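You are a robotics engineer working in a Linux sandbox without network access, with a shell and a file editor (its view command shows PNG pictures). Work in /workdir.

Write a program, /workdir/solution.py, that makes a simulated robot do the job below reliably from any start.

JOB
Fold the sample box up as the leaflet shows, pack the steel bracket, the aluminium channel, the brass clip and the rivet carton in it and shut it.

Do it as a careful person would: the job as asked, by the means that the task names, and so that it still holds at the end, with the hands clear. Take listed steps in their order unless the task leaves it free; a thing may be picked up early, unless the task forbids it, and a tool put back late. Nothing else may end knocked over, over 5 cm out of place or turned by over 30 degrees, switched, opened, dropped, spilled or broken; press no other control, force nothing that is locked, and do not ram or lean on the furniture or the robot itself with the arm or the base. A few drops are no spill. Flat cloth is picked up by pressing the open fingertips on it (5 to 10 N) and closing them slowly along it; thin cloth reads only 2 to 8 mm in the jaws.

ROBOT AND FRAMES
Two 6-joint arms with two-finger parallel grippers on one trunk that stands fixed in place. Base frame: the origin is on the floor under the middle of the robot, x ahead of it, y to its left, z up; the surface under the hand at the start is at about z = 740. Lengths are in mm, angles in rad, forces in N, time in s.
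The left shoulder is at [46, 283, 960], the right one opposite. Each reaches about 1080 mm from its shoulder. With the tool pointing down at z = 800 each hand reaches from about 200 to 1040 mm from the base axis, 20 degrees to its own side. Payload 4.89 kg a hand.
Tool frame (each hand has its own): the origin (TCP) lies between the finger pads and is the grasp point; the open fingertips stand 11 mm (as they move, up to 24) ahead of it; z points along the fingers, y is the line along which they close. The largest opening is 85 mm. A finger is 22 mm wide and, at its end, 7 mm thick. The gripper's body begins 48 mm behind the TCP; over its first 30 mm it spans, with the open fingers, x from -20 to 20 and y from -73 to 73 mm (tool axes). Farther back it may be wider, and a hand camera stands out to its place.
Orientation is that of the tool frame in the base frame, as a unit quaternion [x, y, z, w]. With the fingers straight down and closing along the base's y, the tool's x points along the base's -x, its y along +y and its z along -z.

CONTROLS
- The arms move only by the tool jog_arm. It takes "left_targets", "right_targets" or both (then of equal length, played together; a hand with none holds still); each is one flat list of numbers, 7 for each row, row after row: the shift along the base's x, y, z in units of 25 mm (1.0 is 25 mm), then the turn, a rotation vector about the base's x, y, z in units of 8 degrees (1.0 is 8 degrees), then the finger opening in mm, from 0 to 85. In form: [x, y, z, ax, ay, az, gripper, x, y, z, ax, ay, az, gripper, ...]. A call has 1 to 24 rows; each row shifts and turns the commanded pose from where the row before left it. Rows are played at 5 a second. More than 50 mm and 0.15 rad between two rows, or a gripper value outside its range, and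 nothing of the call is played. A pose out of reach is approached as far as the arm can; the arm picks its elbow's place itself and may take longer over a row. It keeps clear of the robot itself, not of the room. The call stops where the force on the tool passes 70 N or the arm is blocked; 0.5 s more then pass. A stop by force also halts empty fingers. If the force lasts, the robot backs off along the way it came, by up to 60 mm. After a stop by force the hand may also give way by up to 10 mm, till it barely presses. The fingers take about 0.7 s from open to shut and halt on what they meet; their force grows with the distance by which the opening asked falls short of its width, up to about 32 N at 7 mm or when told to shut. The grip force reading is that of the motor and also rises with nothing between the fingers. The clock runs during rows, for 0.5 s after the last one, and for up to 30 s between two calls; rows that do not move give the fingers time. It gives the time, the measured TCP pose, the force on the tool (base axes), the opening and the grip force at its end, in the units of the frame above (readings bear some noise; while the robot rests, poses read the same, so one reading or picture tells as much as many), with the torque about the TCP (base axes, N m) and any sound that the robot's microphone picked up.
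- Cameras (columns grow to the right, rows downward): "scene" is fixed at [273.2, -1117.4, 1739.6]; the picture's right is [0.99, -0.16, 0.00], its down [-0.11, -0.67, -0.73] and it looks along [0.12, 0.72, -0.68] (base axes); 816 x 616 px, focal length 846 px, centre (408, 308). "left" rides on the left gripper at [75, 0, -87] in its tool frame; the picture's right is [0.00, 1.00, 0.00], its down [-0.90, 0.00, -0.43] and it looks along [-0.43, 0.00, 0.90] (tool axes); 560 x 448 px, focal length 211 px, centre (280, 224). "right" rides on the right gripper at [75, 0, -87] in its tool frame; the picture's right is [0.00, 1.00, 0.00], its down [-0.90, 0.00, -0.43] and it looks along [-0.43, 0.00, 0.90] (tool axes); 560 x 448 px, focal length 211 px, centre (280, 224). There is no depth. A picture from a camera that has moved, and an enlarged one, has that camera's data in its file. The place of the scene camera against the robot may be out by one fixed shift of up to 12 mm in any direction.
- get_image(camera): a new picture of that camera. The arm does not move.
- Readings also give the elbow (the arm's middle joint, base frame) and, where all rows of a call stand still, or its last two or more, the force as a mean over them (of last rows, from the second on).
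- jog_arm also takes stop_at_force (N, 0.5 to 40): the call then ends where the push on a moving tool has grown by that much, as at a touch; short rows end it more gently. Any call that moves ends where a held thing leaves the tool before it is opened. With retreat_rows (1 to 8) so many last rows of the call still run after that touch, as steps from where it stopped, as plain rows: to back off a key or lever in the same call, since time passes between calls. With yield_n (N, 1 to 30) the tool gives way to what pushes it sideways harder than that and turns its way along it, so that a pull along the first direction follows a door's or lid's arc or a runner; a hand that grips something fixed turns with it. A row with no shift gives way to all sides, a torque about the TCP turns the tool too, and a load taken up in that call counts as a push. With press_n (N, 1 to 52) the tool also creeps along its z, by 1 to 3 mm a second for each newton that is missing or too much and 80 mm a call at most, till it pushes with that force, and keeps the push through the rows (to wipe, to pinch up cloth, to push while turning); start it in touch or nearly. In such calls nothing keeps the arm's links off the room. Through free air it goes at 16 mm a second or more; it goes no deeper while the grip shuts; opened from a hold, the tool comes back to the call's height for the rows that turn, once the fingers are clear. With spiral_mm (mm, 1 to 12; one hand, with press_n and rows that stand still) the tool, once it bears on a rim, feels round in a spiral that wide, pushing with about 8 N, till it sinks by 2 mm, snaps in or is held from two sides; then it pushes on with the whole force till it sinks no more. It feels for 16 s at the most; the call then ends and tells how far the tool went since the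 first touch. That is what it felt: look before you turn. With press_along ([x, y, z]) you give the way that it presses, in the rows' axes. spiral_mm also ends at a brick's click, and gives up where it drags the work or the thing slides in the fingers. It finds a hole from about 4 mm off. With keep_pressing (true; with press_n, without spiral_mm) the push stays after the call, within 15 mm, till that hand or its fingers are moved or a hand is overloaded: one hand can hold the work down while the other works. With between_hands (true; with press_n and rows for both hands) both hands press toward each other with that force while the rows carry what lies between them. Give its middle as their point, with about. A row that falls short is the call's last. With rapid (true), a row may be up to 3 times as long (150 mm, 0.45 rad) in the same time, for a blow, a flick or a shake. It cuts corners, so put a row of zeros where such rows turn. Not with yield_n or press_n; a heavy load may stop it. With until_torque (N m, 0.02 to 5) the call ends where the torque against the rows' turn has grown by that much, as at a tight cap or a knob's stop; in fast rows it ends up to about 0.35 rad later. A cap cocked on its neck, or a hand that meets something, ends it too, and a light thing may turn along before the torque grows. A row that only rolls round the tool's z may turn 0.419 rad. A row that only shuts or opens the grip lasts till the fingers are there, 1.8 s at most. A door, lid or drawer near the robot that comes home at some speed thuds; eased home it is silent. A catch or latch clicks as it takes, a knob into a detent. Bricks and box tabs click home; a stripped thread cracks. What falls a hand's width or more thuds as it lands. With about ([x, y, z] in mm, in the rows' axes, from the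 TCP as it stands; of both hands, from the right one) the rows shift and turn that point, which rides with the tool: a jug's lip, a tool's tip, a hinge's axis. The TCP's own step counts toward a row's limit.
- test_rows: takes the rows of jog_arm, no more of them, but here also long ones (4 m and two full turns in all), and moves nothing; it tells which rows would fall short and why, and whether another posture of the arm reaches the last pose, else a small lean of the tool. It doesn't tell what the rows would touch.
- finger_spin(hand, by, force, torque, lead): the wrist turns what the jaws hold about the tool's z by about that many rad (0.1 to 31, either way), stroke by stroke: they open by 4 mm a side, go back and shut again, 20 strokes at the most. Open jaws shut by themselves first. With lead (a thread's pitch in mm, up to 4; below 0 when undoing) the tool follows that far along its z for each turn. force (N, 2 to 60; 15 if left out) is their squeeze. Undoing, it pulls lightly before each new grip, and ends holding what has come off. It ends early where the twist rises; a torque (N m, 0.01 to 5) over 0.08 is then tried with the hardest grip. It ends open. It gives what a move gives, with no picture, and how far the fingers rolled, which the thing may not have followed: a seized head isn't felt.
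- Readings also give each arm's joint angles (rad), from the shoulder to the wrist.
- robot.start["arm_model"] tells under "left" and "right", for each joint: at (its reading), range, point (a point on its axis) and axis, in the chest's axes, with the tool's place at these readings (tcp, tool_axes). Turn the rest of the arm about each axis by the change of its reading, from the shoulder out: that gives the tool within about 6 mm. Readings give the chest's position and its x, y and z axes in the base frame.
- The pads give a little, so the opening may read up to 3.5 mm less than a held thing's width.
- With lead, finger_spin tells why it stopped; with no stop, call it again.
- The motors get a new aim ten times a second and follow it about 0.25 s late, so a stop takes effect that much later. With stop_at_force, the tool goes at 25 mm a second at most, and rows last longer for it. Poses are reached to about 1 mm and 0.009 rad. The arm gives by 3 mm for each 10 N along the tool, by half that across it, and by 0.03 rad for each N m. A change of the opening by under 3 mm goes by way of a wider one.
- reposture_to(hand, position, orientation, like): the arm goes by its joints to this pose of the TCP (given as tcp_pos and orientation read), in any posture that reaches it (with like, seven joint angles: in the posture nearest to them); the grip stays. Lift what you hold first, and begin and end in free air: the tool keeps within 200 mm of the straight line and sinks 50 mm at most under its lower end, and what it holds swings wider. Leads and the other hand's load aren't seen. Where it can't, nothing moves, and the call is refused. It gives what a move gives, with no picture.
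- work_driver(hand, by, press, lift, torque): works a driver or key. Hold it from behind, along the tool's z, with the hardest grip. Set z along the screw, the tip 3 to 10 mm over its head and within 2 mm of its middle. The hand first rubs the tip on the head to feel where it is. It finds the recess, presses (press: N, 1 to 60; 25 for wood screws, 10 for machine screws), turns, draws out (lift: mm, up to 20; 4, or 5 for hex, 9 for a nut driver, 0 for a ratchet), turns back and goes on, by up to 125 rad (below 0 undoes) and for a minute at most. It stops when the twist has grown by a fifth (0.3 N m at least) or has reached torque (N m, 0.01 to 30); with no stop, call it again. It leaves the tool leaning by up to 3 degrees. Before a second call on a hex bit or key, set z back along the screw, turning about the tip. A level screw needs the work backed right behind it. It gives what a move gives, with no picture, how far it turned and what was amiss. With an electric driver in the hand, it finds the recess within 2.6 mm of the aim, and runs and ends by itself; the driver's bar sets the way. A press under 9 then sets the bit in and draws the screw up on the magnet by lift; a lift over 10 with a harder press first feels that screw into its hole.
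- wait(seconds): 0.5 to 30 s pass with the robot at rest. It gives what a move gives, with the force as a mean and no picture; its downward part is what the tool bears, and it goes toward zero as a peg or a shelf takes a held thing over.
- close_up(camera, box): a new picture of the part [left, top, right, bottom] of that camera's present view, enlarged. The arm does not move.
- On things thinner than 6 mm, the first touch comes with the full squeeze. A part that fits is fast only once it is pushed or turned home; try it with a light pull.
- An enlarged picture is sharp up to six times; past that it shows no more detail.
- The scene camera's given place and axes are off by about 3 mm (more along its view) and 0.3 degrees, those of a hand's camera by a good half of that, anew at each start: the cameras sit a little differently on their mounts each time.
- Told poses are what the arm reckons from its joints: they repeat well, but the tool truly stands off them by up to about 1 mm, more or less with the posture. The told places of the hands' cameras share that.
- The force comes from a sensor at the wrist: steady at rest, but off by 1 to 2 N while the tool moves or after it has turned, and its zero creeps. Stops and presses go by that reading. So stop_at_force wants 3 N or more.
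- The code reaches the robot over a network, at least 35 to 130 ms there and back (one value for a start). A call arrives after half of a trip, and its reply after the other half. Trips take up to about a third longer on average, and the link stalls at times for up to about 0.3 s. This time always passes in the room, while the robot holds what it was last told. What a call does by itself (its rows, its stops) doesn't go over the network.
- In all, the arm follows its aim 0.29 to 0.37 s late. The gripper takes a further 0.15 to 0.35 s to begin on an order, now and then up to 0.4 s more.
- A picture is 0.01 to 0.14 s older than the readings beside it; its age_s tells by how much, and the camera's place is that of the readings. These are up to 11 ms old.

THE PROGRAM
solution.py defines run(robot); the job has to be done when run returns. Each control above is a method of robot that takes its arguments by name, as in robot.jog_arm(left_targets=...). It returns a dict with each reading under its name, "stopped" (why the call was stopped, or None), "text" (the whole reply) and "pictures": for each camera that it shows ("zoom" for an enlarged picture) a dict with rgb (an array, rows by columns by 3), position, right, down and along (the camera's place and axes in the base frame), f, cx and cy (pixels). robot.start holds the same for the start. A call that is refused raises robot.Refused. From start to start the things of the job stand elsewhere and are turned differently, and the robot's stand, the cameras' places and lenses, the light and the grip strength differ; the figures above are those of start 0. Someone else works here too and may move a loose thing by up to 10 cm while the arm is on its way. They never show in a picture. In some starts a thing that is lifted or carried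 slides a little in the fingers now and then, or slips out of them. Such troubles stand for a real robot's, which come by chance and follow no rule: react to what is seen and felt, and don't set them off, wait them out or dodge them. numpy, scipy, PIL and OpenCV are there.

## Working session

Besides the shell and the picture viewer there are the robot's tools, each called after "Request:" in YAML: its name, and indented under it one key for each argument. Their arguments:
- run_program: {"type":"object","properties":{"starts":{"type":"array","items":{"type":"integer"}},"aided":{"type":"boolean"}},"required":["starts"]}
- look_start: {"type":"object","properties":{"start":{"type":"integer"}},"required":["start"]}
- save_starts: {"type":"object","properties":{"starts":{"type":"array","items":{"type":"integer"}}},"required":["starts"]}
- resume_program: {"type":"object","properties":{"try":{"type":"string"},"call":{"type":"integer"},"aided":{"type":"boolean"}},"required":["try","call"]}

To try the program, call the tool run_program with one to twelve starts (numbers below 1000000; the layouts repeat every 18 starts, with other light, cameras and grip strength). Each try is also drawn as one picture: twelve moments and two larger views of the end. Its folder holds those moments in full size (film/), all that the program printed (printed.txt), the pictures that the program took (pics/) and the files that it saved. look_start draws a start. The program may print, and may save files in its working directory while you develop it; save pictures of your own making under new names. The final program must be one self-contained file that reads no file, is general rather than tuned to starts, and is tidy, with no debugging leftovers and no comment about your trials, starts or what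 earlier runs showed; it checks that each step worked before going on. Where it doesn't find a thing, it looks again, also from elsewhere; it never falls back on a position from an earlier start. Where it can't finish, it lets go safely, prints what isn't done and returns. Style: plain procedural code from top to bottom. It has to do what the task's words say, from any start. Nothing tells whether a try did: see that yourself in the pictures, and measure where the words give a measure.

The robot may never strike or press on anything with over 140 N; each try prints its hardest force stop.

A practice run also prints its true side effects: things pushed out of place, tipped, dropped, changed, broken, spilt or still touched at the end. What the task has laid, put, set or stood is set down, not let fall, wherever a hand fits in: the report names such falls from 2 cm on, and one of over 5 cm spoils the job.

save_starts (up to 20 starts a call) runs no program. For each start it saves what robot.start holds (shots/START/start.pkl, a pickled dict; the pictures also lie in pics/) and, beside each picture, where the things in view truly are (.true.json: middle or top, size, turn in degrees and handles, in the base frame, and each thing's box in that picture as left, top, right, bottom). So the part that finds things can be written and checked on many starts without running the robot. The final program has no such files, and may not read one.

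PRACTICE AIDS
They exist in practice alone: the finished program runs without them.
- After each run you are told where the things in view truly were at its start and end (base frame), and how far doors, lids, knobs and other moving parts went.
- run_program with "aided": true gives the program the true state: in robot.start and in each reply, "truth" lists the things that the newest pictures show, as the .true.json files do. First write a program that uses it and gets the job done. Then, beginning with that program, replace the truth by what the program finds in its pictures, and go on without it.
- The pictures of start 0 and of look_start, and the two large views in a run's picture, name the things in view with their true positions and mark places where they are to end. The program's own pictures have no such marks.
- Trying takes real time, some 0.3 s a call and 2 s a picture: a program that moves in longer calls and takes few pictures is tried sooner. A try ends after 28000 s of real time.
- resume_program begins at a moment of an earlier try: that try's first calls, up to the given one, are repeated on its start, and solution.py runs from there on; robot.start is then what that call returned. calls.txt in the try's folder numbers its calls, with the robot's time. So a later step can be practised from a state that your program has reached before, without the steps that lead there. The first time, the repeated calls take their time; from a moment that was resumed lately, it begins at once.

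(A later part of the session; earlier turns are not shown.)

Request:
run_program:
  starts: [191,197,180,183,184,186,187,190,194]

```text
start 191: the program ran to its end; ended at 690 s after 346 calls; force stops 0; side effects: none; picture: runs/072_start191/film.png
truly, at the start (base frame, mm): sample box middle [360.0, -126.0, 741.0], turned 179.0 degrees; steel bracket middle [235.0, 87.0, 749.0], turned 15.0 degrees; sample box inside top [360.0, -127.0, 743.0], turned 179.0 degrees; aluminium channel middle [300.0, 259.0, 749.0], turned 23.0 degrees; brass clip middle [338.0, 188.0, 749.0], turned -140.0 degrees; rivet carton middle [420.0, 226.0, 749.0], turned 143.0 degrees; box leaflet middle [717.0, -172.0, 873.0], turned -103.0 degrees; sample box left side middle [466.0, -128.0, 741.0], turned to 0.0 degrees (shut 90.0, open 0.0); sample box left front ear middle [468.0, -16.0, 741.0], turned to -0.0 degrees (shut 90.0, open 0.0); sample box left back ear middle [463.0, -239.0, 741.0], turned to 0.0 degrees (shut 90.0, open 0.0); sample box front wall middle [363.0, -15.0, 741.0], turned to -0.0 degrees (shut 90.0, open 0.0); sample box wall top middle [364.0, 12.0, 741.0], turned to -0.0 degrees (shut 90.0, open 0.0); sample box inner wall middle [364.0, 39.0, 741.0], turned to 0.0 degrees (shut 90.0, open 0.0); sample box back wall middle [357.0, -236.0, 741.0], turned to -0.0 degrees (shut 90.0, open 0.0); sample box left lid wing middle [450.0, -348.0, 741.0], turned to 0.0 degrees (shut 90.0, open 0.0); sample box right side middle [254.0, -123.0, 741.0], turned to 0.0 degrees (shut 90.0, open 0.0)
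truly, at the end (base frame, mm): sample box inside top [447.0, -81.0, 743.0], turned -174.0 degrees; sample box wall top middle [438.0, 3.0, 789.0], turned to 93.2 degrees (shut 90.0, open 0.0); sample box lid flap middle [439.0, -5.0, 771.0], turned to 87.2 degrees (shut 90.0, open 0.0); sample box front wall middle [438.0, 7.0, 766.0], turned to 89.4 degrees (shut 90.0, open 0.0); sample box inner wall middle [438.0, 0.0, 765.0], turned to 85.9 degrees (shut 90.0, open 0.0); sample box lid middle [448.0, -87.0, 790.0], turned to 92.4 degrees (shut 90.0, open 0.0); sample box left lid wing middle [523.0, -75.0, 771.0], turned to 94.9 degrees (shut 90.0, open 0.0); sample box left side middle [528.0, -71.0, 766.0], turned to 90.5 degrees (shut 90.0, open 0.0); sample box back wall middle [457.0, -167.0, 766.0], turned to 87.4 degrees (shut 90.0, open 0.0); sample box right lid wing middle [372.0, -92.0, 771.0], turned to 94.1 degrees (shut 90.0, open 0.0); sample box right side middle [367.0, -88.0, 766.0], turned to 91.2 degrees (shut 90.0, open 0.0); box leaflet middle [717.0, -172.0, 873.0], turned -103.0 degrees
truly, parts that move: sample box left side turns from 90 (shut) to 0 (open) degrees: 0 at the start, 0 to 157.9 on the way, 90.5 at the end; sample box left front ear turns from 90 (shut) to 0 (open) degrees: -0 at the start, -69.2 to 166.5 on the way, 89.6 at the end; sample box left back ear turns from 90 (shut) to 0 (open) degrees: 0 at the start, -69.2 to 169.8 on the way, 89.4 at the end; sample box front wall turns from 90 (shut) to 0 (open) degrees: -0 at the start, -0 to 90.7 on the way, 89.4 at the end; sample box wall top turns from 90 (shut) to 0 (open) degrees: -0 at the start, -0 to 98.1 on the way, 93.2 at the end; sample box inner wall turns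 from 90 (shut) to 0 (open) degrees: 0 at the start, 0 to 108.3 on the way, 85.9 at the end; sample box back wall turns from 90 (shut) to 0 (open) degrees: -0 at the start, -0.2 to 90.7 on the way, 87.4 at the end; sample box left lid wing turns from 90 (shut) to 0 (open) degrees: 0 at the start, 0 to 169.7 on the way, 94.9 at the end
Setback while trying to pack the brass clip: the brass clip is not in the fingers
The box is folded, packed and shut.

start 197: the program ran to its end; ended at 617 s after 314 calls; force stops 0; side effects: none; picture: runs/072_start197/film.png
truly, at the start (base frame, mm): sample box middle [482.0, -190.0, 741.0], turned -179.0 degrees; steel bracket middle [505.0, 73.0, 749.0], turned -89.0 degrees; sample box inside top [482.0, -192.0, 743.0], turned -179.0 degrees; aluminium channel middle [327.0, 33.0, 749.0], turned 9.0 degrees; brass clip middle [500.0, 164.0, 749.0], turned -98.0 degrees; rivet carton middle [412.0, 135.0, 749.0], turned 113.0 degrees; sample box back wall middle [483.0, -301.0, 741.0], turned to -0.0 degrees (shut 90.0, open 0.0); sample box left back ear middle [589.0, -299.0, 741.0], turned to 0.0 degrees (shut 90.0, open 0.0); sample box left side middle [588.0, -189.0, 741.0], turned to 0.0 degrees (shut 90.0, open 0.0); sample box right back ear middle [378.0, -302.0, 741.0], turned to 0.0 degrees (shut 90.0, open 0.0); sample box right side middle [376.0, -192.0, 741.0], turned to 0.0 degrees (shut 90.0, open 0.0); sample box lid middle [485.0, -407.0, 741.0], turned to 0.0 degrees (shut 90.0, open 0.0); sample box left lid wing middle [580.0, -408.0, 741.0], turned to 0.0 degrees (shut 90.0, open 0.0); sample box front wall middle [480.0, -80.0, 741.0], turned to -0.0 degrees (shut 90.0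, open 0.0); sample box right lid wing middle [389.0, -411.0, 741.0], turned to 0.0 degrees (shut 90.0, open 0.0); sample box left front ear middle [586.0, -76.0, 741.0], turned to -0.0 degrees (shut 90.0, open 0.0)
truly, at the end (base frame, mm): sample box inside top [490.0, -187.0, 743.0], turned -179.0 degrees; sample box wall top middle [489.0, -102.0, 789.0], turned to 91.8 degrees (shut 90.0, open 0.0); sample box lid flap middle [490.0, -111.0, 770.0], turned to 87.0 degrees (shut 90.0, open 0.0); sample box front wall middle [489.0, -99.0, 766.0], turned to 89.4 degrees (shut 90.0, open 0.0); sample box inner wall middle [489.0, -106.0, 766.0], turned to 87.4 degrees (shut 90.0, open 0.0); sample box lid middle [490.0, -193.0, 789.0], turned to 92.6 degrees (shut 90.0, open 0.0); sample box left lid wing middle [566.0, -189.0, 771.0], turned to 94.1 degrees (shut 90.0, open 0.0); sample box left side middle [572.0, -185.0, 766.0], turned to 90.5 degrees (shut 90.0, open 0.0); sample box back wall middle [491.0, -273.0, 766.0], turned to 87.4 degrees (shut 90.0, open 0.0); sample box right lid wing middle [415.0, -191.0, 771.0], turned to 95.1 degrees (shut 90.0, open 0.0); sample box right side middle [409.0, -187.0, 766.0], turned to 91.5 degrees (shut 90.0, open 0.0); box leaflet middle [837.0, -92.0, 873.0], turned -89.0 degrees
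truly, parts that move: sample box back wall turns from 90 (shut) to 0 (open) degrees: -0 at the start, -0.3 to 90.7 on the way, 87.4 at the end; sample box left back ear turns from 90 (shut) to 0 (open) degrees: 0 at the start, -68.4 to 170.4 on the way, 89.4 at the end; sample box left side turns from 90 (shut) to 0 (open) degrees: 0 at the start, 0 to 157.7 on the way, 90.5 at the end; sample box right back ear turns from 90 (shut) to 0 (open) degrees: 0 at the start, -71.8 to 171.9 on the way, 89.5 at the end; sample box right side turns from 90 (shut) to 0 (open) degrees: 0 at the start, -0.1 to 158.7 on the way, 91.5 at the end; sample box lid turns from 90 (shut) to 0 (open) degrees: 0 at the start, -0.2 to 92.6 on the way, 92.6 at the end; sample box left lid wing turns from 90 (shut) to 0 (open) degrees: 0 at the start, 0 to 168.9 on the way, 94.1 at the end; sample box front wall turns from 90 (shut) to 0 (open) degrees: -0 at the start, -0 to 90.6 on the way, 89.4 at the end
The box is folded, packed and shut.

start 180: the program ran to its end; ended at 686 s after 342 calls; force stops 0; side effects: none; picture: runs/072_start180/film.png
truly, at the start (base frame, mm): sample box middle [460.0, -189.0, 741.0], turned -178.0 degrees; steel bracket middle [378.0, 75.0, 749.0], turned 72.0 degrees; aluminium channel middle [320.0, 60.0, 749.0], turned 0.0 degrees; brass clip middle [443.0, 52.0, 749.0], turned -106.0 degrees; rivet carton middle [440.0, 208.0, 749.0], turned -161.0 degrees; box leaflet middle [749.0, -268.0, 873.0], turned -72.0 degrees; sample box left back ear middle [569.0, -296.0, 741.0], turned to 0.0 degrees (shut 90.0, open 0.0); sample box left lid wing middle [564.0, -405.0, 741.0], turned to 0.0 degrees (shut 90.0, open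 0.0); sample box left side middle [565.0, -185.0, 741.0], turned to 0.0 degrees (shut 90.0, open 0.0); sample box lid middle [468.0, -406.0, 741.0], turned to 0.0 degrees (shut 90.0, open 0.0); sample box back wall middle [464.0, -300.0, 741.0], turned to -0.0 degrees (shut 90.0, open 0.0); sample box lid flap middle [472.0, -506.0, 741.0], turned to 0.0 degrees (shut 90.0, open 0.0); sample box inner wall middle [454.0, -24.0, 741.0], turned to 0.0 degrees (shut 90.0, open 0.0); sample box left front ear middle [561.0, -73.0, 741.0], turned to -0.0 degrees (shut 90.0, open 0.0); sample box wall top middle [455.0, -51.0, 741.0], turned to -0.0 degrees (shut 90.0, open 0.0); sample box front wall middle [456.0, -79.0, 741.0], turned to -0.0 degrees (shut 90.0, open 0.0)
truly, at the end (base frame, mm): sample box inside top [464.0, -198.0, 743.0], turned -174.0 degrees; sample box wall top middle [456.0, -113.0, 789.0], turned to 92.0 degrees (shut 90.0, open 0.0); sample box lid flap middle [457.0, -122.0, 770.0], turned to 87.2 degrees (shut 90.0, open 0.0); sample box front wall middle [456.0, -110.0, 766.0], turned to 89.4 degrees (shut 90.0, open 0.0); sample box inner wall middle [456.0, -117.0, 766.0], turned to 87.1 degrees (shut 90.0, open 0.0); sample box lid middle [465.0, -204.0, 790.0], turned to 92.4 degrees (shut 90.0, open 0.0); sample box left lid wing middle [540.0, -193.0, 771.0], turned to 94.3 degrees (shut 90.0, open 0.0); sample box left side middle [544.0, -189.0, 766.0], turned to 91.3 degrees (shut 90.0, open 0.0); sample box back wall middle [472.0, -284.0, 766.0], turned to 87.5 degrees (shut 90.0, open 0.0); sample box right lid wing middle [389.0, -208.0, 771.0], turned to 94.9 degrees (shut 90.0, open 0.0); sample box right side middle [383.0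, -204.0, 766.0], turned to 91.6 degrees (shut 90.0, open 0.0); box leaflet middle [749.0, -268.0, 873.0], turned -72.0 degrees
truly, parts that move: sample box left back ear turns from 90 (shut) to 0 (open) degrees: 0 at the start, -68.6 to 171.2 on the way, 91.8 at the end; sample box left lid wing turns from 90 (shut) to 0 (open) degrees: 0 at the start, 0 to 168 on the way, 94.3 at the end; sample box left side turns from 90 (shut) to 0 (open) degrees: 0 at the start, 0 to 157.7 on the way, 91.3 at the end; sample box lid turns from 90 (shut) to 0 (open) degrees: 0 at the start, -0.4 to 92.4 on the way, 92.4 at the end; sample box back wall turns from 90 (shut) to 0 (open) degrees: -0 at the start, -0.2 to 90.7 on the way, 87.5 at the end; sample box lid flap turns from 90 (shut) to 0 (open) degrees: 0 at the start, 0 to 111 on the way, 87.2 at the end; sample box inner wall turns from 90 (shut) to 0 (open) degrees: 0 at the start, 0 to 111.5 on the way, 87.1 at the end; sample box left front ear turns from 90 (shut) to 0 (open) degrees: -0 at the start, -68.6 to 167.2 on the way, 89.6 at the end
Setback while trying to pack the steel bracket: the steel bracket is not in the fingers
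The box is folded, packed and shut.

start 183: the program ran to its end; ended at 629 s after 323 calls; force stops 0; side effects: none; picture: runs/072_start183/film.png
truly, at the start (base frame, mm): sample box middle [493.0, -188.0, 741.0], turned 157.0 degrees; steel bracket middle [405.0, 54.0, 749.0], turned -130.0 degrees; sample box inside top [492.0, -189.0, 743.0], turned 157.0 degrees; aluminium channel middle [357.0, 146.0, 749.0], turned 73.0 degrees; brass clip middle [326.0, 68.0, 749.0], turned -175.0 degrees; rivet carton middle [597.0, 30.0, 749.0], turned 66.0 degrees; sample box left side middle [590.0, -230.0, 741.0], turned to 0.0 degrees (shut 90.0, open 0.0); sample box front wall middle [537.0, -86.0, 741.0], turned to -0.0 degrees (shut 90.0, open 0.0); sample box left front ear middle [634.0, -127.0, 741.0], turned to -0.0 degrees (shut 90.0, open 0.0); sample box wall top middle [548.0, -61.0, 741.0], turned to -0.0 degrees (shut 90.0, open 0.0); sample box back wall middle [449.0, -289.0, 741.0], turned to -0.0 degrees (shut 90.0, open 0.0); sample box right side middle [396.0, -146.0, 741.0], turned to 0.0 degrees (shut 90.0, open 0.0); sample box left back ear middle [546.0, -331.0, 741.0], turned to 0.0 degrees (shut 90.0, open 0.0); sample box inner wall middle [559.0, -36.0, 741.0], turned to 0.0 degrees (shut 90.0, open 0.0); sample box right front ear middle [441.0, -43.0, 741.0], turned to -0.0 degrees (shut 90.0, open 0.0); sample box right back ear middle [352.0, -247.0, 741.0], turned to 0.0 degrees (shut 90.0, open 0.0)
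truly, at the end (base frame, mm): sample box inside top [494.0, -184.0, 743.0], turned -177.0 degrees; sample box wall top middle [490.0, -99.0, 789.0], turned to 92.0 degrees (shut 90.0, open 0.0); sample box lid flap middle [491.0, -107.0, 770.0], turned to 87.1 degrees (shut 90.0, open 0.0); sample box front wall middle [490.0, -95.0, 766.0], turned to 89.4 degrees (shut 90.0, open 0.0); sample box inner wall middle [491.0, -102.0, 766.0], turned to 87.1 degrees (shut 90.0, open 0.0); sample box lid middle [495.0, -189.0, 790.0], turned to 92.5 degrees (shut 90.0, open 0.0); sample box left side middle [575.0, -178.0, 766.0], turned to 91.2 degrees (shut 90.0, open 0.0); sample box back wall middle [499.0, -270.0, 766.0], turned to 87.4 degrees (shut 90.0, open 0.0); sample box right lid wing middle [419.0, -189.0, 771.0], turned to 95.0 degrees (shut 90.0, open 0.0); sample box right side middle [414.0, -186.0, 766.0], turned to 91.6 degrees (shut 90.0, open 0.0); box leaflet middle [815.0, -306.0, 873.0], turned -92.0 degrees
truly, parts that move: sample box left side turns from 90 (shut) to 0 (open) degrees: 0 at the start, 0 to 157.7 on the way, 91.2 at the end; sample box front wall turns from 90 (shut) to 0 (open) degrees: -0 at the start, -0 to 90.5 on the way, 89.4 at the end; sample box left front ear turns from 90 (shut) to 0 (open) degrees: -0 at the start, -68.6 to 165.8 on the way, 89.6 at the end; sample box wall top turns from 90 (shut) to 0 (open) degrees: -0 at the start, -0 to 97.6 on the way, 92 at the end; sample box back wall turns from 90 (shut) to 0 (open) degrees: -0 at the start, -0.2 to 90.7 on the way, 87.4 at the end; sample box right side turns from 90 (shut) to 0 (open) degrees: 0 at the start, -0.1 to 159 on the way, 91.6 at the end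; sample box left back ear turns from 90 (shut) to 0 (open) degrees: 0 at the start, -68.5 to 171.2 on the way, 89.7 at the end; sample box inner wall turns from 90 (shut) to 0 (open) degrees: 0 at the start, 0 to 110.7 on the way, 87.1 at the end
The box is folded, packed and shut.

start 184: the program ran to its end; ended at 655 s after 324 calls; force stops 0; side effects: none; picture: runs/072_start184/film.png
truly, at the start (base frame, mm): sample box middle [586.0, -156.0, 741.0], turned -168.0 degrees; steel bracket middle [487.0, 96.0, 749.0], turned 105.0 degrees; sample box inside top [586.0, -158.0, 743.0], turned -168.0 degrees; aluminium channel middle [681.0, 129.0, 749.0], turned 128.0 degrees; brass clip middle [433.0, 11.0, 749.0], turned -133.0 degrees; rivet carton middle [563.0, 172.0, 749.0], turned -105.0 degrees; sample box right side middle [483.0, -178.0, 741.0], turned to 0.0 degrees (shut 90.0, open 0.0); sample box right back ear middle [505.0, -286.0, 741.0], turned to 0.0 degrees (shut 90.0, open 0.0); sample box back wall middle [609.0, -265.0, 741.0], turned to -0.0 degrees (shut 90.0, open 0.0); sample box right front ear middle [460.0, -68.0, 741.0], turned to -0.0 degrees (shut 90.0, open 0.0); sample box front wall middle [563.0, -48.0, 741.0], turned to -0.0 degrees (shut 90.0, open 0.0); sample box wall top middle [558.0, -21.0, 741.0], turned to -0.0 degrees (shut 90.0, open 0.0); sample box left side middle [689.0, -135.0, 741.0], turned to 0.0 degrees (shut 90.0, open 0.0); sample box inner wall middle [552.0, 5.0, 741.0], turned to 0.0 degrees (shut 90.0, open 0.0); sample box left back ear middle [712.0, -243.0, 741.0], turned to 0.0 degrees (shut 90.0, open 0.0); sample box left front ear middle [666.0, -25.0, 741.0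], turned to -0.0 degrees (shut 90.0, open 0.0)
truly, at the end (base frame, mm): sample box inside top [596.0, -150.0, 743.0], turned 179.0 degrees; sample box wall top middle [597.0, -65.0, 789.0], turned to 93.0 degrees (shut 90.0, open 0.0); sample box lid flap middle [597.0, -74.0, 770.0], turned to 87.0 degrees (shut 90.0, open 0.0); sample box front wall middle [597.0, -62.0, 766.0], turned to 89.4 degrees (shut 90.0, open 0.0); sample box inner wall middle [597.0, -69.0, 765.0], turned to 86.1 degrees (shut 90.0, open 0.0); sample box lid middle [596.0, -156.0, 790.0], turned to 92.5 degrees (shut 90.0, open 0.0); sample box left lid wing middle [671.0, -154.0, 771.0], turned to 93.7 degrees (shut 90.0, open 0.0); sample box left side middle [677.0, -150.0, 766.0], turned to 90.9 degrees (shut 90.0, open 0.0); sample box back wall middle [594.0, -236.0, 766.0], turned to 87.4 degrees (shut 90.0, open 0.0); sample box right lid wing middle [520.0, -151.0, 771.0], turned to 94.0 degrees (shut 90.0, open 0.0); sample box right side middle [515.0, -147.0, 766.0], turned to 91.6 degrees (shut 90.0, open 0.0); box leaflet middle [909.0, -185.0, 873.0], turned -97.0 degrees
truly, parts that move: sample box right side turns from 90 (shut) to 0 (open) degrees: 0 at the start, 0 to 158.5 on the way, 91.6 at the end; sample box right back ear turns from 90 (shut) to 0 (open) degrees: 0 at the start, -71.2 to 170.8 on the way, 89.5 at the end; sample box back wall turns from 90 (shut) to 0 (open) degrees: -0 at the start, -0.3 to 90.7 on the way, 87.4 at the end; sample box right front ear turns from 90 (shut) to 0 (open) degrees: -0 at the start, -71.3 to 166.8 on the way, 89.6 at the end; sample box front wall turns from 90 (shut) to 0 (open) degrees: -0 at the start,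 -0 to 90.7 on the way, 89.4 at the end; sample box wall top turns from 90 (shut) to 0 (open) degrees: -0 at the start, -0 to 98.1 on the way, 93 at the end; sample box left side turns from 90 (shut) to 0 (open) degrees: 0 at the start, 0 to 156.2 on the way, 90.9 at the end; sample box inner wall turns from 90 (shut) to 0 (open) degrees: 0 at the start, 0 to 111.1 on the way, 86.1 at the end
The box is folded, packed and shut.

start 186: the program ran to its end; ended at 644 s after 322 calls; force stops 0; side effects: none; picture: runs/072_start186/film.png
truly, at the start (base frame, mm): sample box middle [519.0, -273.0, 741.0], turned 173.0 degrees; steel bracket middle [495.0, 95.0, 749.0], turned -110.0 degrees; sample box inside top [519.0, -275.0, 743.0], turned 173.0 degrees; aluminium channel middle [382.0, 69.0, 749.0], turned 96.0 degrees; brass clip middle [579.0, -5.0, 749.0], turned -91.0 degrees; rivet carton middle [677.0, -1.0, 749.0], turned -19.0 degrees; sample box left lid wing middle [588.0, -502.0, 741.0], turned to 0.0 degrees (shut 90.0, open 0.0); sample box left back ear middle [611.0, -395.0, 741.0], turned to 0.0 degrees (shut 90.0, open 0.0); box leaflet middle [815.0, -361.0, 873.0], turned -100.0 degrees; sample box lid middle [493.0, -488.0, 741.0], turned to 0.0 degrees (shut 90.0, open 0.0); sample box back wall middle [506.0, -383.0, 741.0], turned to -0.0 degrees (shut 90.0, open 0.0); sample box lid flap middle [481.0, -588.0, 741.0], turned to 0.0 degrees (shut 90.0, open 0.0); sample box left side middle [624.0, -286.0, 741.0], turned to 0.0 degrees (shut 90.0, open 0.0); sample box inner wall middle [539.0, -109.0, 741.0], turned to 0.0 degrees (shut 90.0, open 0.0); sample box right lid wing middle [398.0, -479.0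, 741.0], turned to 0.0 degrees (shut 90.0, open 0.0); sample box wall top middle [536.0, -136.0, 741.0], turned to -0.0 degrees (shut 90.0, open 0.0)
truly, at the end (base frame, mm): sample box inside top [508.0, -224.0, 743.0], turned -178.0 degrees; sample box wall top middle [505.0, -139.0, 790.0], turned to 90.1 degrees (shut 90.0, open 0.0); sample box lid flap middle [505.0, -147.0, 770.0], turned to 87.1 degrees (shut 90.0, open 0.0); sample box front wall middle [505.0, -136.0, 766.0], turned to 89.4 degrees (shut 90.0, open 0.0); sample box inner wall middle [505.0, -143.0, 766.0], turned to 89.0 degrees (shut 90.0, open 0.0); sample box lid middle [508.0, -230.0, 790.0], turned to 92.5 degrees (shut 90.0, open 0.0); sample box left lid wing middle [584.0, -224.0, 771.0], turned to 95.1 degrees (shut 90.0, open 0.0); sample box left side middle [589.0, -219.0, 766.0], turned to 90.7 degrees (shut 90.0, open 0.0); sample box back wall middle [511.0, -310.0, 766.0], turned to 87.4 degrees (shut 90.0, open 0.0); sample box right lid wing middle [433.0, -229.0, 771.0], turned to 94.5 degrees (shut 90.0, open 0.0); sample box right side middle [427.0, -226.0, 766.0], turned to 91.6 degrees (shut 90.0, open 0.0); box leaflet middle [815.0, -361.0, 873.0], turned -100.0 degrees
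truly, parts that move: sample box left lid wing turns from 90 (shut) to 0 (open) degrees: 0 at the start, 0 to 170.2 on the way, 95.1 at the end; sample box left back ear turns from 90 (shut) to 0 (open) degrees: 0 at the start, -68.4 to 171.4 on the way, 89.5 at the end; sample box lid turns from 90 (shut) to 0 (open) degrees: 0 at the start, -0.3 to 92.5 on the way, 92.5 at the end; sample box back wall turns from 90 (shut) to 0 (open) degrees: -0 at the start, -0.3 to 90.7 on the way, 87.4 at the end; sample box lid flap turns from 90 (shut) to 0 (open) degrees: 0 at the start, 0 to 109.8 on the way, 87.1 at the end; sample box left side turns from 90 (shut) to 0 (open) degrees: 0 at the start, 0 to 157.7 on the way, 90.7 at the end; sample box inner wall turns from 90 (shut) to 0 (open) degrees: 0 at the start, 0 to 109.6 on the way, 89 at the end; sample box right lid wing turns from 90 (shut) to 0 (open) degrees: 0 at the start, 0 to 169 on the way, 94.5 at the end
The box is folded, packed and shut.

start 187: the program ran to its end; ended at 709 s after 346 calls; force stops 0; side effects: none; picture: runs/072_start187/film.png
truly, at the start (base frame, mm): sample box middle [507.0, -268.0, 741.0], turned -155.0 degrees; steel bracket middle [419.0, -60.0, 749.0], turned -90.0 degrees; sample box inside top [508.0, -269.0, 743.0], turned -155.0 degrees; aluminium channel middle [640.0, -43.0, 749.0], turned 158.0 degrees; brass clip middle [317.0, -126.0, 749.0], turned -174.0 degrees; rivet carton middle [502.0, 52.0, 749.0], turned 95.0 degrees; sample box back wall middle [554.0, -368.0, 741.0], turned to -0.0 degrees (shut 90.0, open 0.0); sample box right back ear middle [458.0, -412.0, 741.0], turned to 0.0 degrees (shut 90.0, open 0.0);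 sample box lid middle [598.0, -464.0, 741.0], turned to 0.0 degrees (shut 90.0, open 0.0); sample box right lid wing middle [513.0, -507.0, 741.0], turned to 0.0 degrees (shut 90.0, open 0.0); sample box right side middle [411.0, -312.0, 741.0], turned to 0.0 degrees (shut 90.0, open 0.0); sample box left back ear middle [649.0, -323.0, 741.0], turned to 0.0 degrees (shut 90.0, open 0.0); sample box left lid wing middle [686.0, -427.0, 741.0], turned to 0.0 degrees (shut 90.0, open 0.0); sample box left side middle [603.0, -223.0, 741.0], turned to 0.0 degrees (shut 90.0, open 0.0); sample box lid flap middle [641.0, -556.0, 741.0], turned to 0.0 degrees (shut 90.0, open 0.0); sample box front wall middle [461.0, -167.0, 741.0], turned to -0.0 degrees (shut 90.0, open 0.0)
truly, at the end (base frame, mm): sample box inside top [475.0, -246.0, 743.0], turned -178.0 degrees; sample box wall top middle [472.0, -161.0, 790.0], turned to 88.5 degrees (shut 90.0, open 0.0); sample box lid flap middle [472.0, -169.0, 770.0], turned to 87.0 degrees (shut 90.0, open 0.0); sample box front wall middle [472.0, -157.0, 766.0], turned to 89.4 degrees (shut 90.0, open 0.0); sample box inner wall middle [472.0, -164.0, 766.0], turned to 90.6 degrees (shut 90.0, open 0.0); sample box lid middle [475.0, -251.0, 790.0], turned to 92.6 degrees (shut 90.0, open 0.0); sample box left lid wing middle [550.0, -245.0, 771.0], turned to 94.7 degrees (shut 90.0, open 0.0); sample box left side middle [556.0, -241.0, 766.0], turned to 91.2 degrees (shut 90.0, open 0.0); sample box back wall middle [478.0, -332.0, 766.0], turned to 87.4 degrees (shut 90.0, open 0.0); sample box right lid wing middle [399.0, -251.0, 771.0], turned to 95.0 degrees (shut 90.0, open 0.0); sample box right side middle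 [394.0, -247.0, 766.0], turned to 91.3 degrees (shut 90.0, open 0.0); box leaflet middle [826.0, -298.0, 873.0], turned -79.0 degrees
truly, parts that move: sample box back wall turns from 90 (shut) to 0 (open) degrees: -0 at the start, -0.3 to 90.7 on the way, 87.4 at the end; sample box right back ear turns from 90 (shut) to 0 (open) degrees: 0 at the start, -72.3 to 170.4 on the way, 89.5 at the end; sample box lid turns from 90 (shut) to 0 (open) degrees: 0 at the start, -0.3 to 92.6 on the way, 92.6 at the end; sample box right lid wing turns from 90 (shut) to 0 (open) degrees: 0 at the start, -0.1 to 169.7 on the way, 95 at the end; sample box right side turns from 90 (shut) to 0 (open) degrees: 0 at the start, 0 to 158.9 on the way, 91.3 at the end; sample box left back ear turns from 90 (shut) to 0 (open) degrees: 0 at the start, -69.9 to 171.4 on the way, 89.5 at the end; sample box left lid wing turns from 90 (shut) to 0 (open) degrees: 0 at the start, 0 to 169.4 on the way, 94.7 at the end; sample box left side turns from 90 (shut) to 0 (open) degrees: 0 at the start, 0 to 158.1 on the way, 91.2 at the end
Setback while trying to pack the aluminium channel: the aluminium channel is not in the fingers
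The box is folded, packed and shut.

start 190: the program ran to its end; ended at 637 s after 320 calls; force stops 0; side effects: none; picture: runs/072_start190/film.png
truly, at the start (base frame, mm): sample box middle [458.0, -70.0, 741.0], turned 179.0 degrees; steel bracket middle [309.0, 122.0, 749.0], turned 63.0 degrees; sample box inside top [458.0, -72.0, 743.0], turned 179.0 degrees; aluminium channel middle [380.0, 311.0, 749.0], turned -77.0 degrees; brass clip middle [407.0, 166.0, 749.0], turned 112.0 degrees; rivet carton middle [293.0, 238.0, 749.0], turned -120.0 degrees; box leaflet middle [763.0, -105.0, 873.0], turned -83.0 degrees; sample box left side middle [564.0, -73.0, 741.0], turned to 0.0 degrees (shut 90.0, open 0.0); sample box left back ear middle [561.0, -183.0, 741.0], turned to 0.0 degrees (shut 90.0, open 0.0); sample box left front ear middle [566.0, 40.0, 741.0], turned to -0.0 degrees (shut 90.0, open 0.0); sample box back wall middle [455.0, -181.0, 741.0], turned to -0.0 degrees (shut 90.0, open 0.0); sample box front wall middle [461.0, 40.0, 741.0], turned to -0.0 degrees (shut 90.0, open 0.0); sample box left lid wing middle [548.0, -292.0, 741.0], turned to 0.0 degrees (shut 90.0, open 0.0); sample box wall top middle [461.0, 68.0, 741.0], turned to -0.0 degrees (shut 90.0, open 0.0); sample box inner wall middle [462.0, 95.0, 741.0], turned to 0.0 degrees (shut 90.0, open 0.0); sample box lid middle [453.0, -286.0, 741.0], turned to 0.0 degrees (shut 90.0, open 0.0)
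truly, at the end (base frame, mm): sample box inside top [469.0, -65.0, 743.0], turned -174.0 degrees; sample box wall top middle [460.0, 20.0, 789.0], turned to 91.7 degrees (shut 90.0, open 0.0); sample box lid flap middle [461.0, 12.0, 769.0], turned to 86.8 degrees (shut 90.0, open 0.0); sample box front wall middle [459.0, 23.0, 766.0], turned to 89.4 degrees (shut 90.0, open 0.0); sample box inner wall middle [460.0, 16.0, 766.0], turned to 87.5 degrees (shut 90.0, open 0.0); sample box lid middle [470.0, -70.0, 789.0], turned to 92.9 degrees (shut 90.0, open 0.0); sample box left lid wing middle [544.0, -59.0, 771.0], turned to 94.9 degrees (shut 90.0, open 0.0); sample box left side middle [550.0, -54.0, 766.0], turned to 90.6 degrees (shut 90.0, open 0.0); sample box back wall middle [479.0, -150.0, 766.0], turned to 87.4 degrees (shut 90.0, open 0.0); sample box right lid wing middle [394.0, -75.0, 771.0], turned to 94.0 degrees (shut 90.0, open 0.0); sample box right side middle [388.0, -72.0, 766.0], turned to 91.1 degrees (shut 90.0, open 0.0); box leaflet middle [763.0, -105.0, 873.0], turned -83.0 degrees
truly, parts that move: sample box left side turns from 90 (shut) to 0 (open) degrees: 0 at the start, 0 to 157.7 on the way, 90.6 at the end; sample box left back ear turns from 90 (shut) to 0 (open) degrees: 0 at the start, -68.4 to 170 on the way, 89.5 at the end; sample box left front ear turns from 90 (shut) to 0 (open) degrees: -0 at the start, -68.4 to 167.8 on the way, 89.6 at the end; sample box back wall turns from 90 (shut) to 0 (open) degrees: -0 at the start, -0.2 to 90.7 on the way, 87.4 at the end; sample box front wall turns from 90 (shut) to 0 (open) degrees: -0 at the start, -0 to 90.6 on the way, 89.4 at the end; sample box left lid wing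 turns from 90 (shut) to 0 (open) degrees: 0 at the start, 0 to 169.8 on the way, 94.9 at the end; sample box wall top turns from 90 (shut) to 0 (open) degrees: -0 at the start, -0 to 98 on the way, 91.7 at the end; sample box inner wall turns from 90 (shut) to 0 (open) degrees: 0 at the start, 0 to 109 on the way, 87.5 at the end
The box is folded, packed and shut.

start 194: the program ran to its end; ended at 640 s after 321 calls; force stops 0; side effects: none; picture: runs/072_start194/film.png
truly, at the start (base frame, mm): sample box middle [424.0, -264.0, 741.0], turned 161.0 degrees; steel bracket middle [479.0, 37.0, 749.0], turned 64.0 degrees; sample box inside top [423.0, -266.0, 743.0], turned 161.0 degrees; aluminium channel middle [386.0, 26.0, 749.0], turned 170.0 degrees; brass clip middle [389.0, 112.0, 749.0], turned 24.0 degrees; rivet carton middle [460.0, 149.0, 749.0], turned 87.0 degrees; sample box left back ear middle [487.0, -403.0, 741.0], turned to 0.0 degrees (shut 90.0, open 0.0); sample box left side middle [524.0, -299.0, 741.0], turned to 0.0 degrees (shut 90.0, open 0.0); sample box left lid wing middle [442.0, -503.0, 741.0], turned to 0.0 degrees (shut 90.0, open 0.0); box leaflet middle [810.0, -247.0, 873.0], turned -89.0 degrees; sample box back wall middle [387.0, -369.0, 741.0], turned to -0.0 degrees (shut 90.0, open 0.0); sample box left front ear middle [560.0, -192.0, 741.0], turned to -0.0 degrees (shut 90.0, open 0.0); sample box lid middle [353.0, -468.0, 741.0], turned to 0.0 degrees (shut 90.0, open 0.0); sample box front wall middle [460.0, -159.0, 741.0], turned to -0.0 degrees (shut 90.0, open 0.0); sample box lid flap middle [320.0, -564.0, 741.0], turned to 0.0 degrees (shut 90.0, open 0.0); sample box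 wall top middle [469.0, -133.0, 741.0], turned to -0.0 degrees (shut 90.0, open 0.0)
truly, at the end (base frame, mm): sample box inside top [480.0, -229.0, 743.0], turned -176.0 degrees; sample box wall top middle [474.0, -144.0, 789.0], turned to 91.4 degrees (shut 90.0, open 0.0); sample box lid flap middle [475.0, -153.0, 770.0], turned to 86.9 degrees (shut 90.0, open 0.0); sample box front wall middle [474.0, -141.0, 766.0], turned to 89.4 degrees (shut 90.0, open 0.0); sample box inner wall middle [475.0, -148.0, 766.0], turned to 87.8 degrees (shut 90.0, open 0.0); sample box lid middle [481.0, -235.0, 789.0], turned to 92.7 degrees (shut 90.0, open 0.0); sample box left lid wing middle [556.0, -227.0, 771.0], turned to 94.3 degrees (shut 90.0, open 0.0); sample box left side middle [561.0, -222.0, 766.0], turned to 90.5 degrees (shut 90.0, open 0.0); sample box back wall middle [486.0, -315.0, 766.0], turned to 87.4 degrees (shut 90.0, open 0.0); sample box right lid wing middle [405.0, -237.0, 771.0], turned to 94.7 degrees (shut 90.0, open 0.0); sample box right side middle [399.0, -233.0, 766.0], turned to 91.4 degrees (shut 90.0, open 0.0); box leaflet middle [810.0, -247.0, 873.0], turned -89.0 degrees
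truly, parts that move: sample box left back ear turns from 90 (shut) to 0 (open) degrees: 0 at the start, -68.4 to 171.3 on the way, 90 at the end; sample box left side turns from 90 (shut) to 0 (open) degrees: 0 at the start, 0 to 157.7 on the way, 90.5 at the end; sample box left lid wing turns from 90 (shut) to 0 (open) degrees: 0 at the start, 0 to 168.7 on the way, 94.3 at the end; sample box back wall turns from 90 (shut) to 0 (open) degrees: -0 at the start, -0.2 to 90.8 on the way, 87.4 at the end; sample box left front ear turns from 90 (shut) to 0 (open) degrees: -0 at the start, -68.4 to 165.3 on the way, 89.6 at the end; sample box lid turns from 90 (shut) to 0 (open) degrees: 0 at the start, -0.3 to 92.7 on the way, 92.7 at the end; sample box front wall turns from 90 (shut) to 0 (open) degrees: -0 at the start, -0 to 90.6 on the way, 89.4 at the end; sample box lid flap turns from 90 (shut) to 0 (open) degrees: 0 at the start, 0 to 111.7 on the way, 86.9 at the end
The box is folded, packed and shut.
```

```bash
cd /workdir && cmp main.py solution.py && wc -l solution.py && ls runs | tail -5 && ls runs/072*
```

```text
1077 solution.py
072_start187
072_start190
072_start191
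072_start194
072_start197
runs/072_start180:
calls.txt
film
film.png
pics
printed.txt
solution.py

runs/072_start183:
calls.txt
film
film.png
pics
printed.txt
solution.py

runs/072_start184:
calls.txt
film
film.png
pics
printed.txt
solution.py

runs/072_start186:
calls.txt
film
film.png
pics
printed.txt
solution.py

runs/072_start187:
calls.txt
film
film.png
pics
printed.txt
solution.py

runs/072_start190:
calls.txt
film
film.png
pics
printed.txt
solution.py

runs/072_start191:
calls.txt
film
film.png
pics
printed.txt
solution.py

runs/072_start194:
calls.txt
film
film.png
pics
printed.txt
solution.py

runs/072_start197:
calls.txt
film
film.png
pics
printed.txt
solution.py
```

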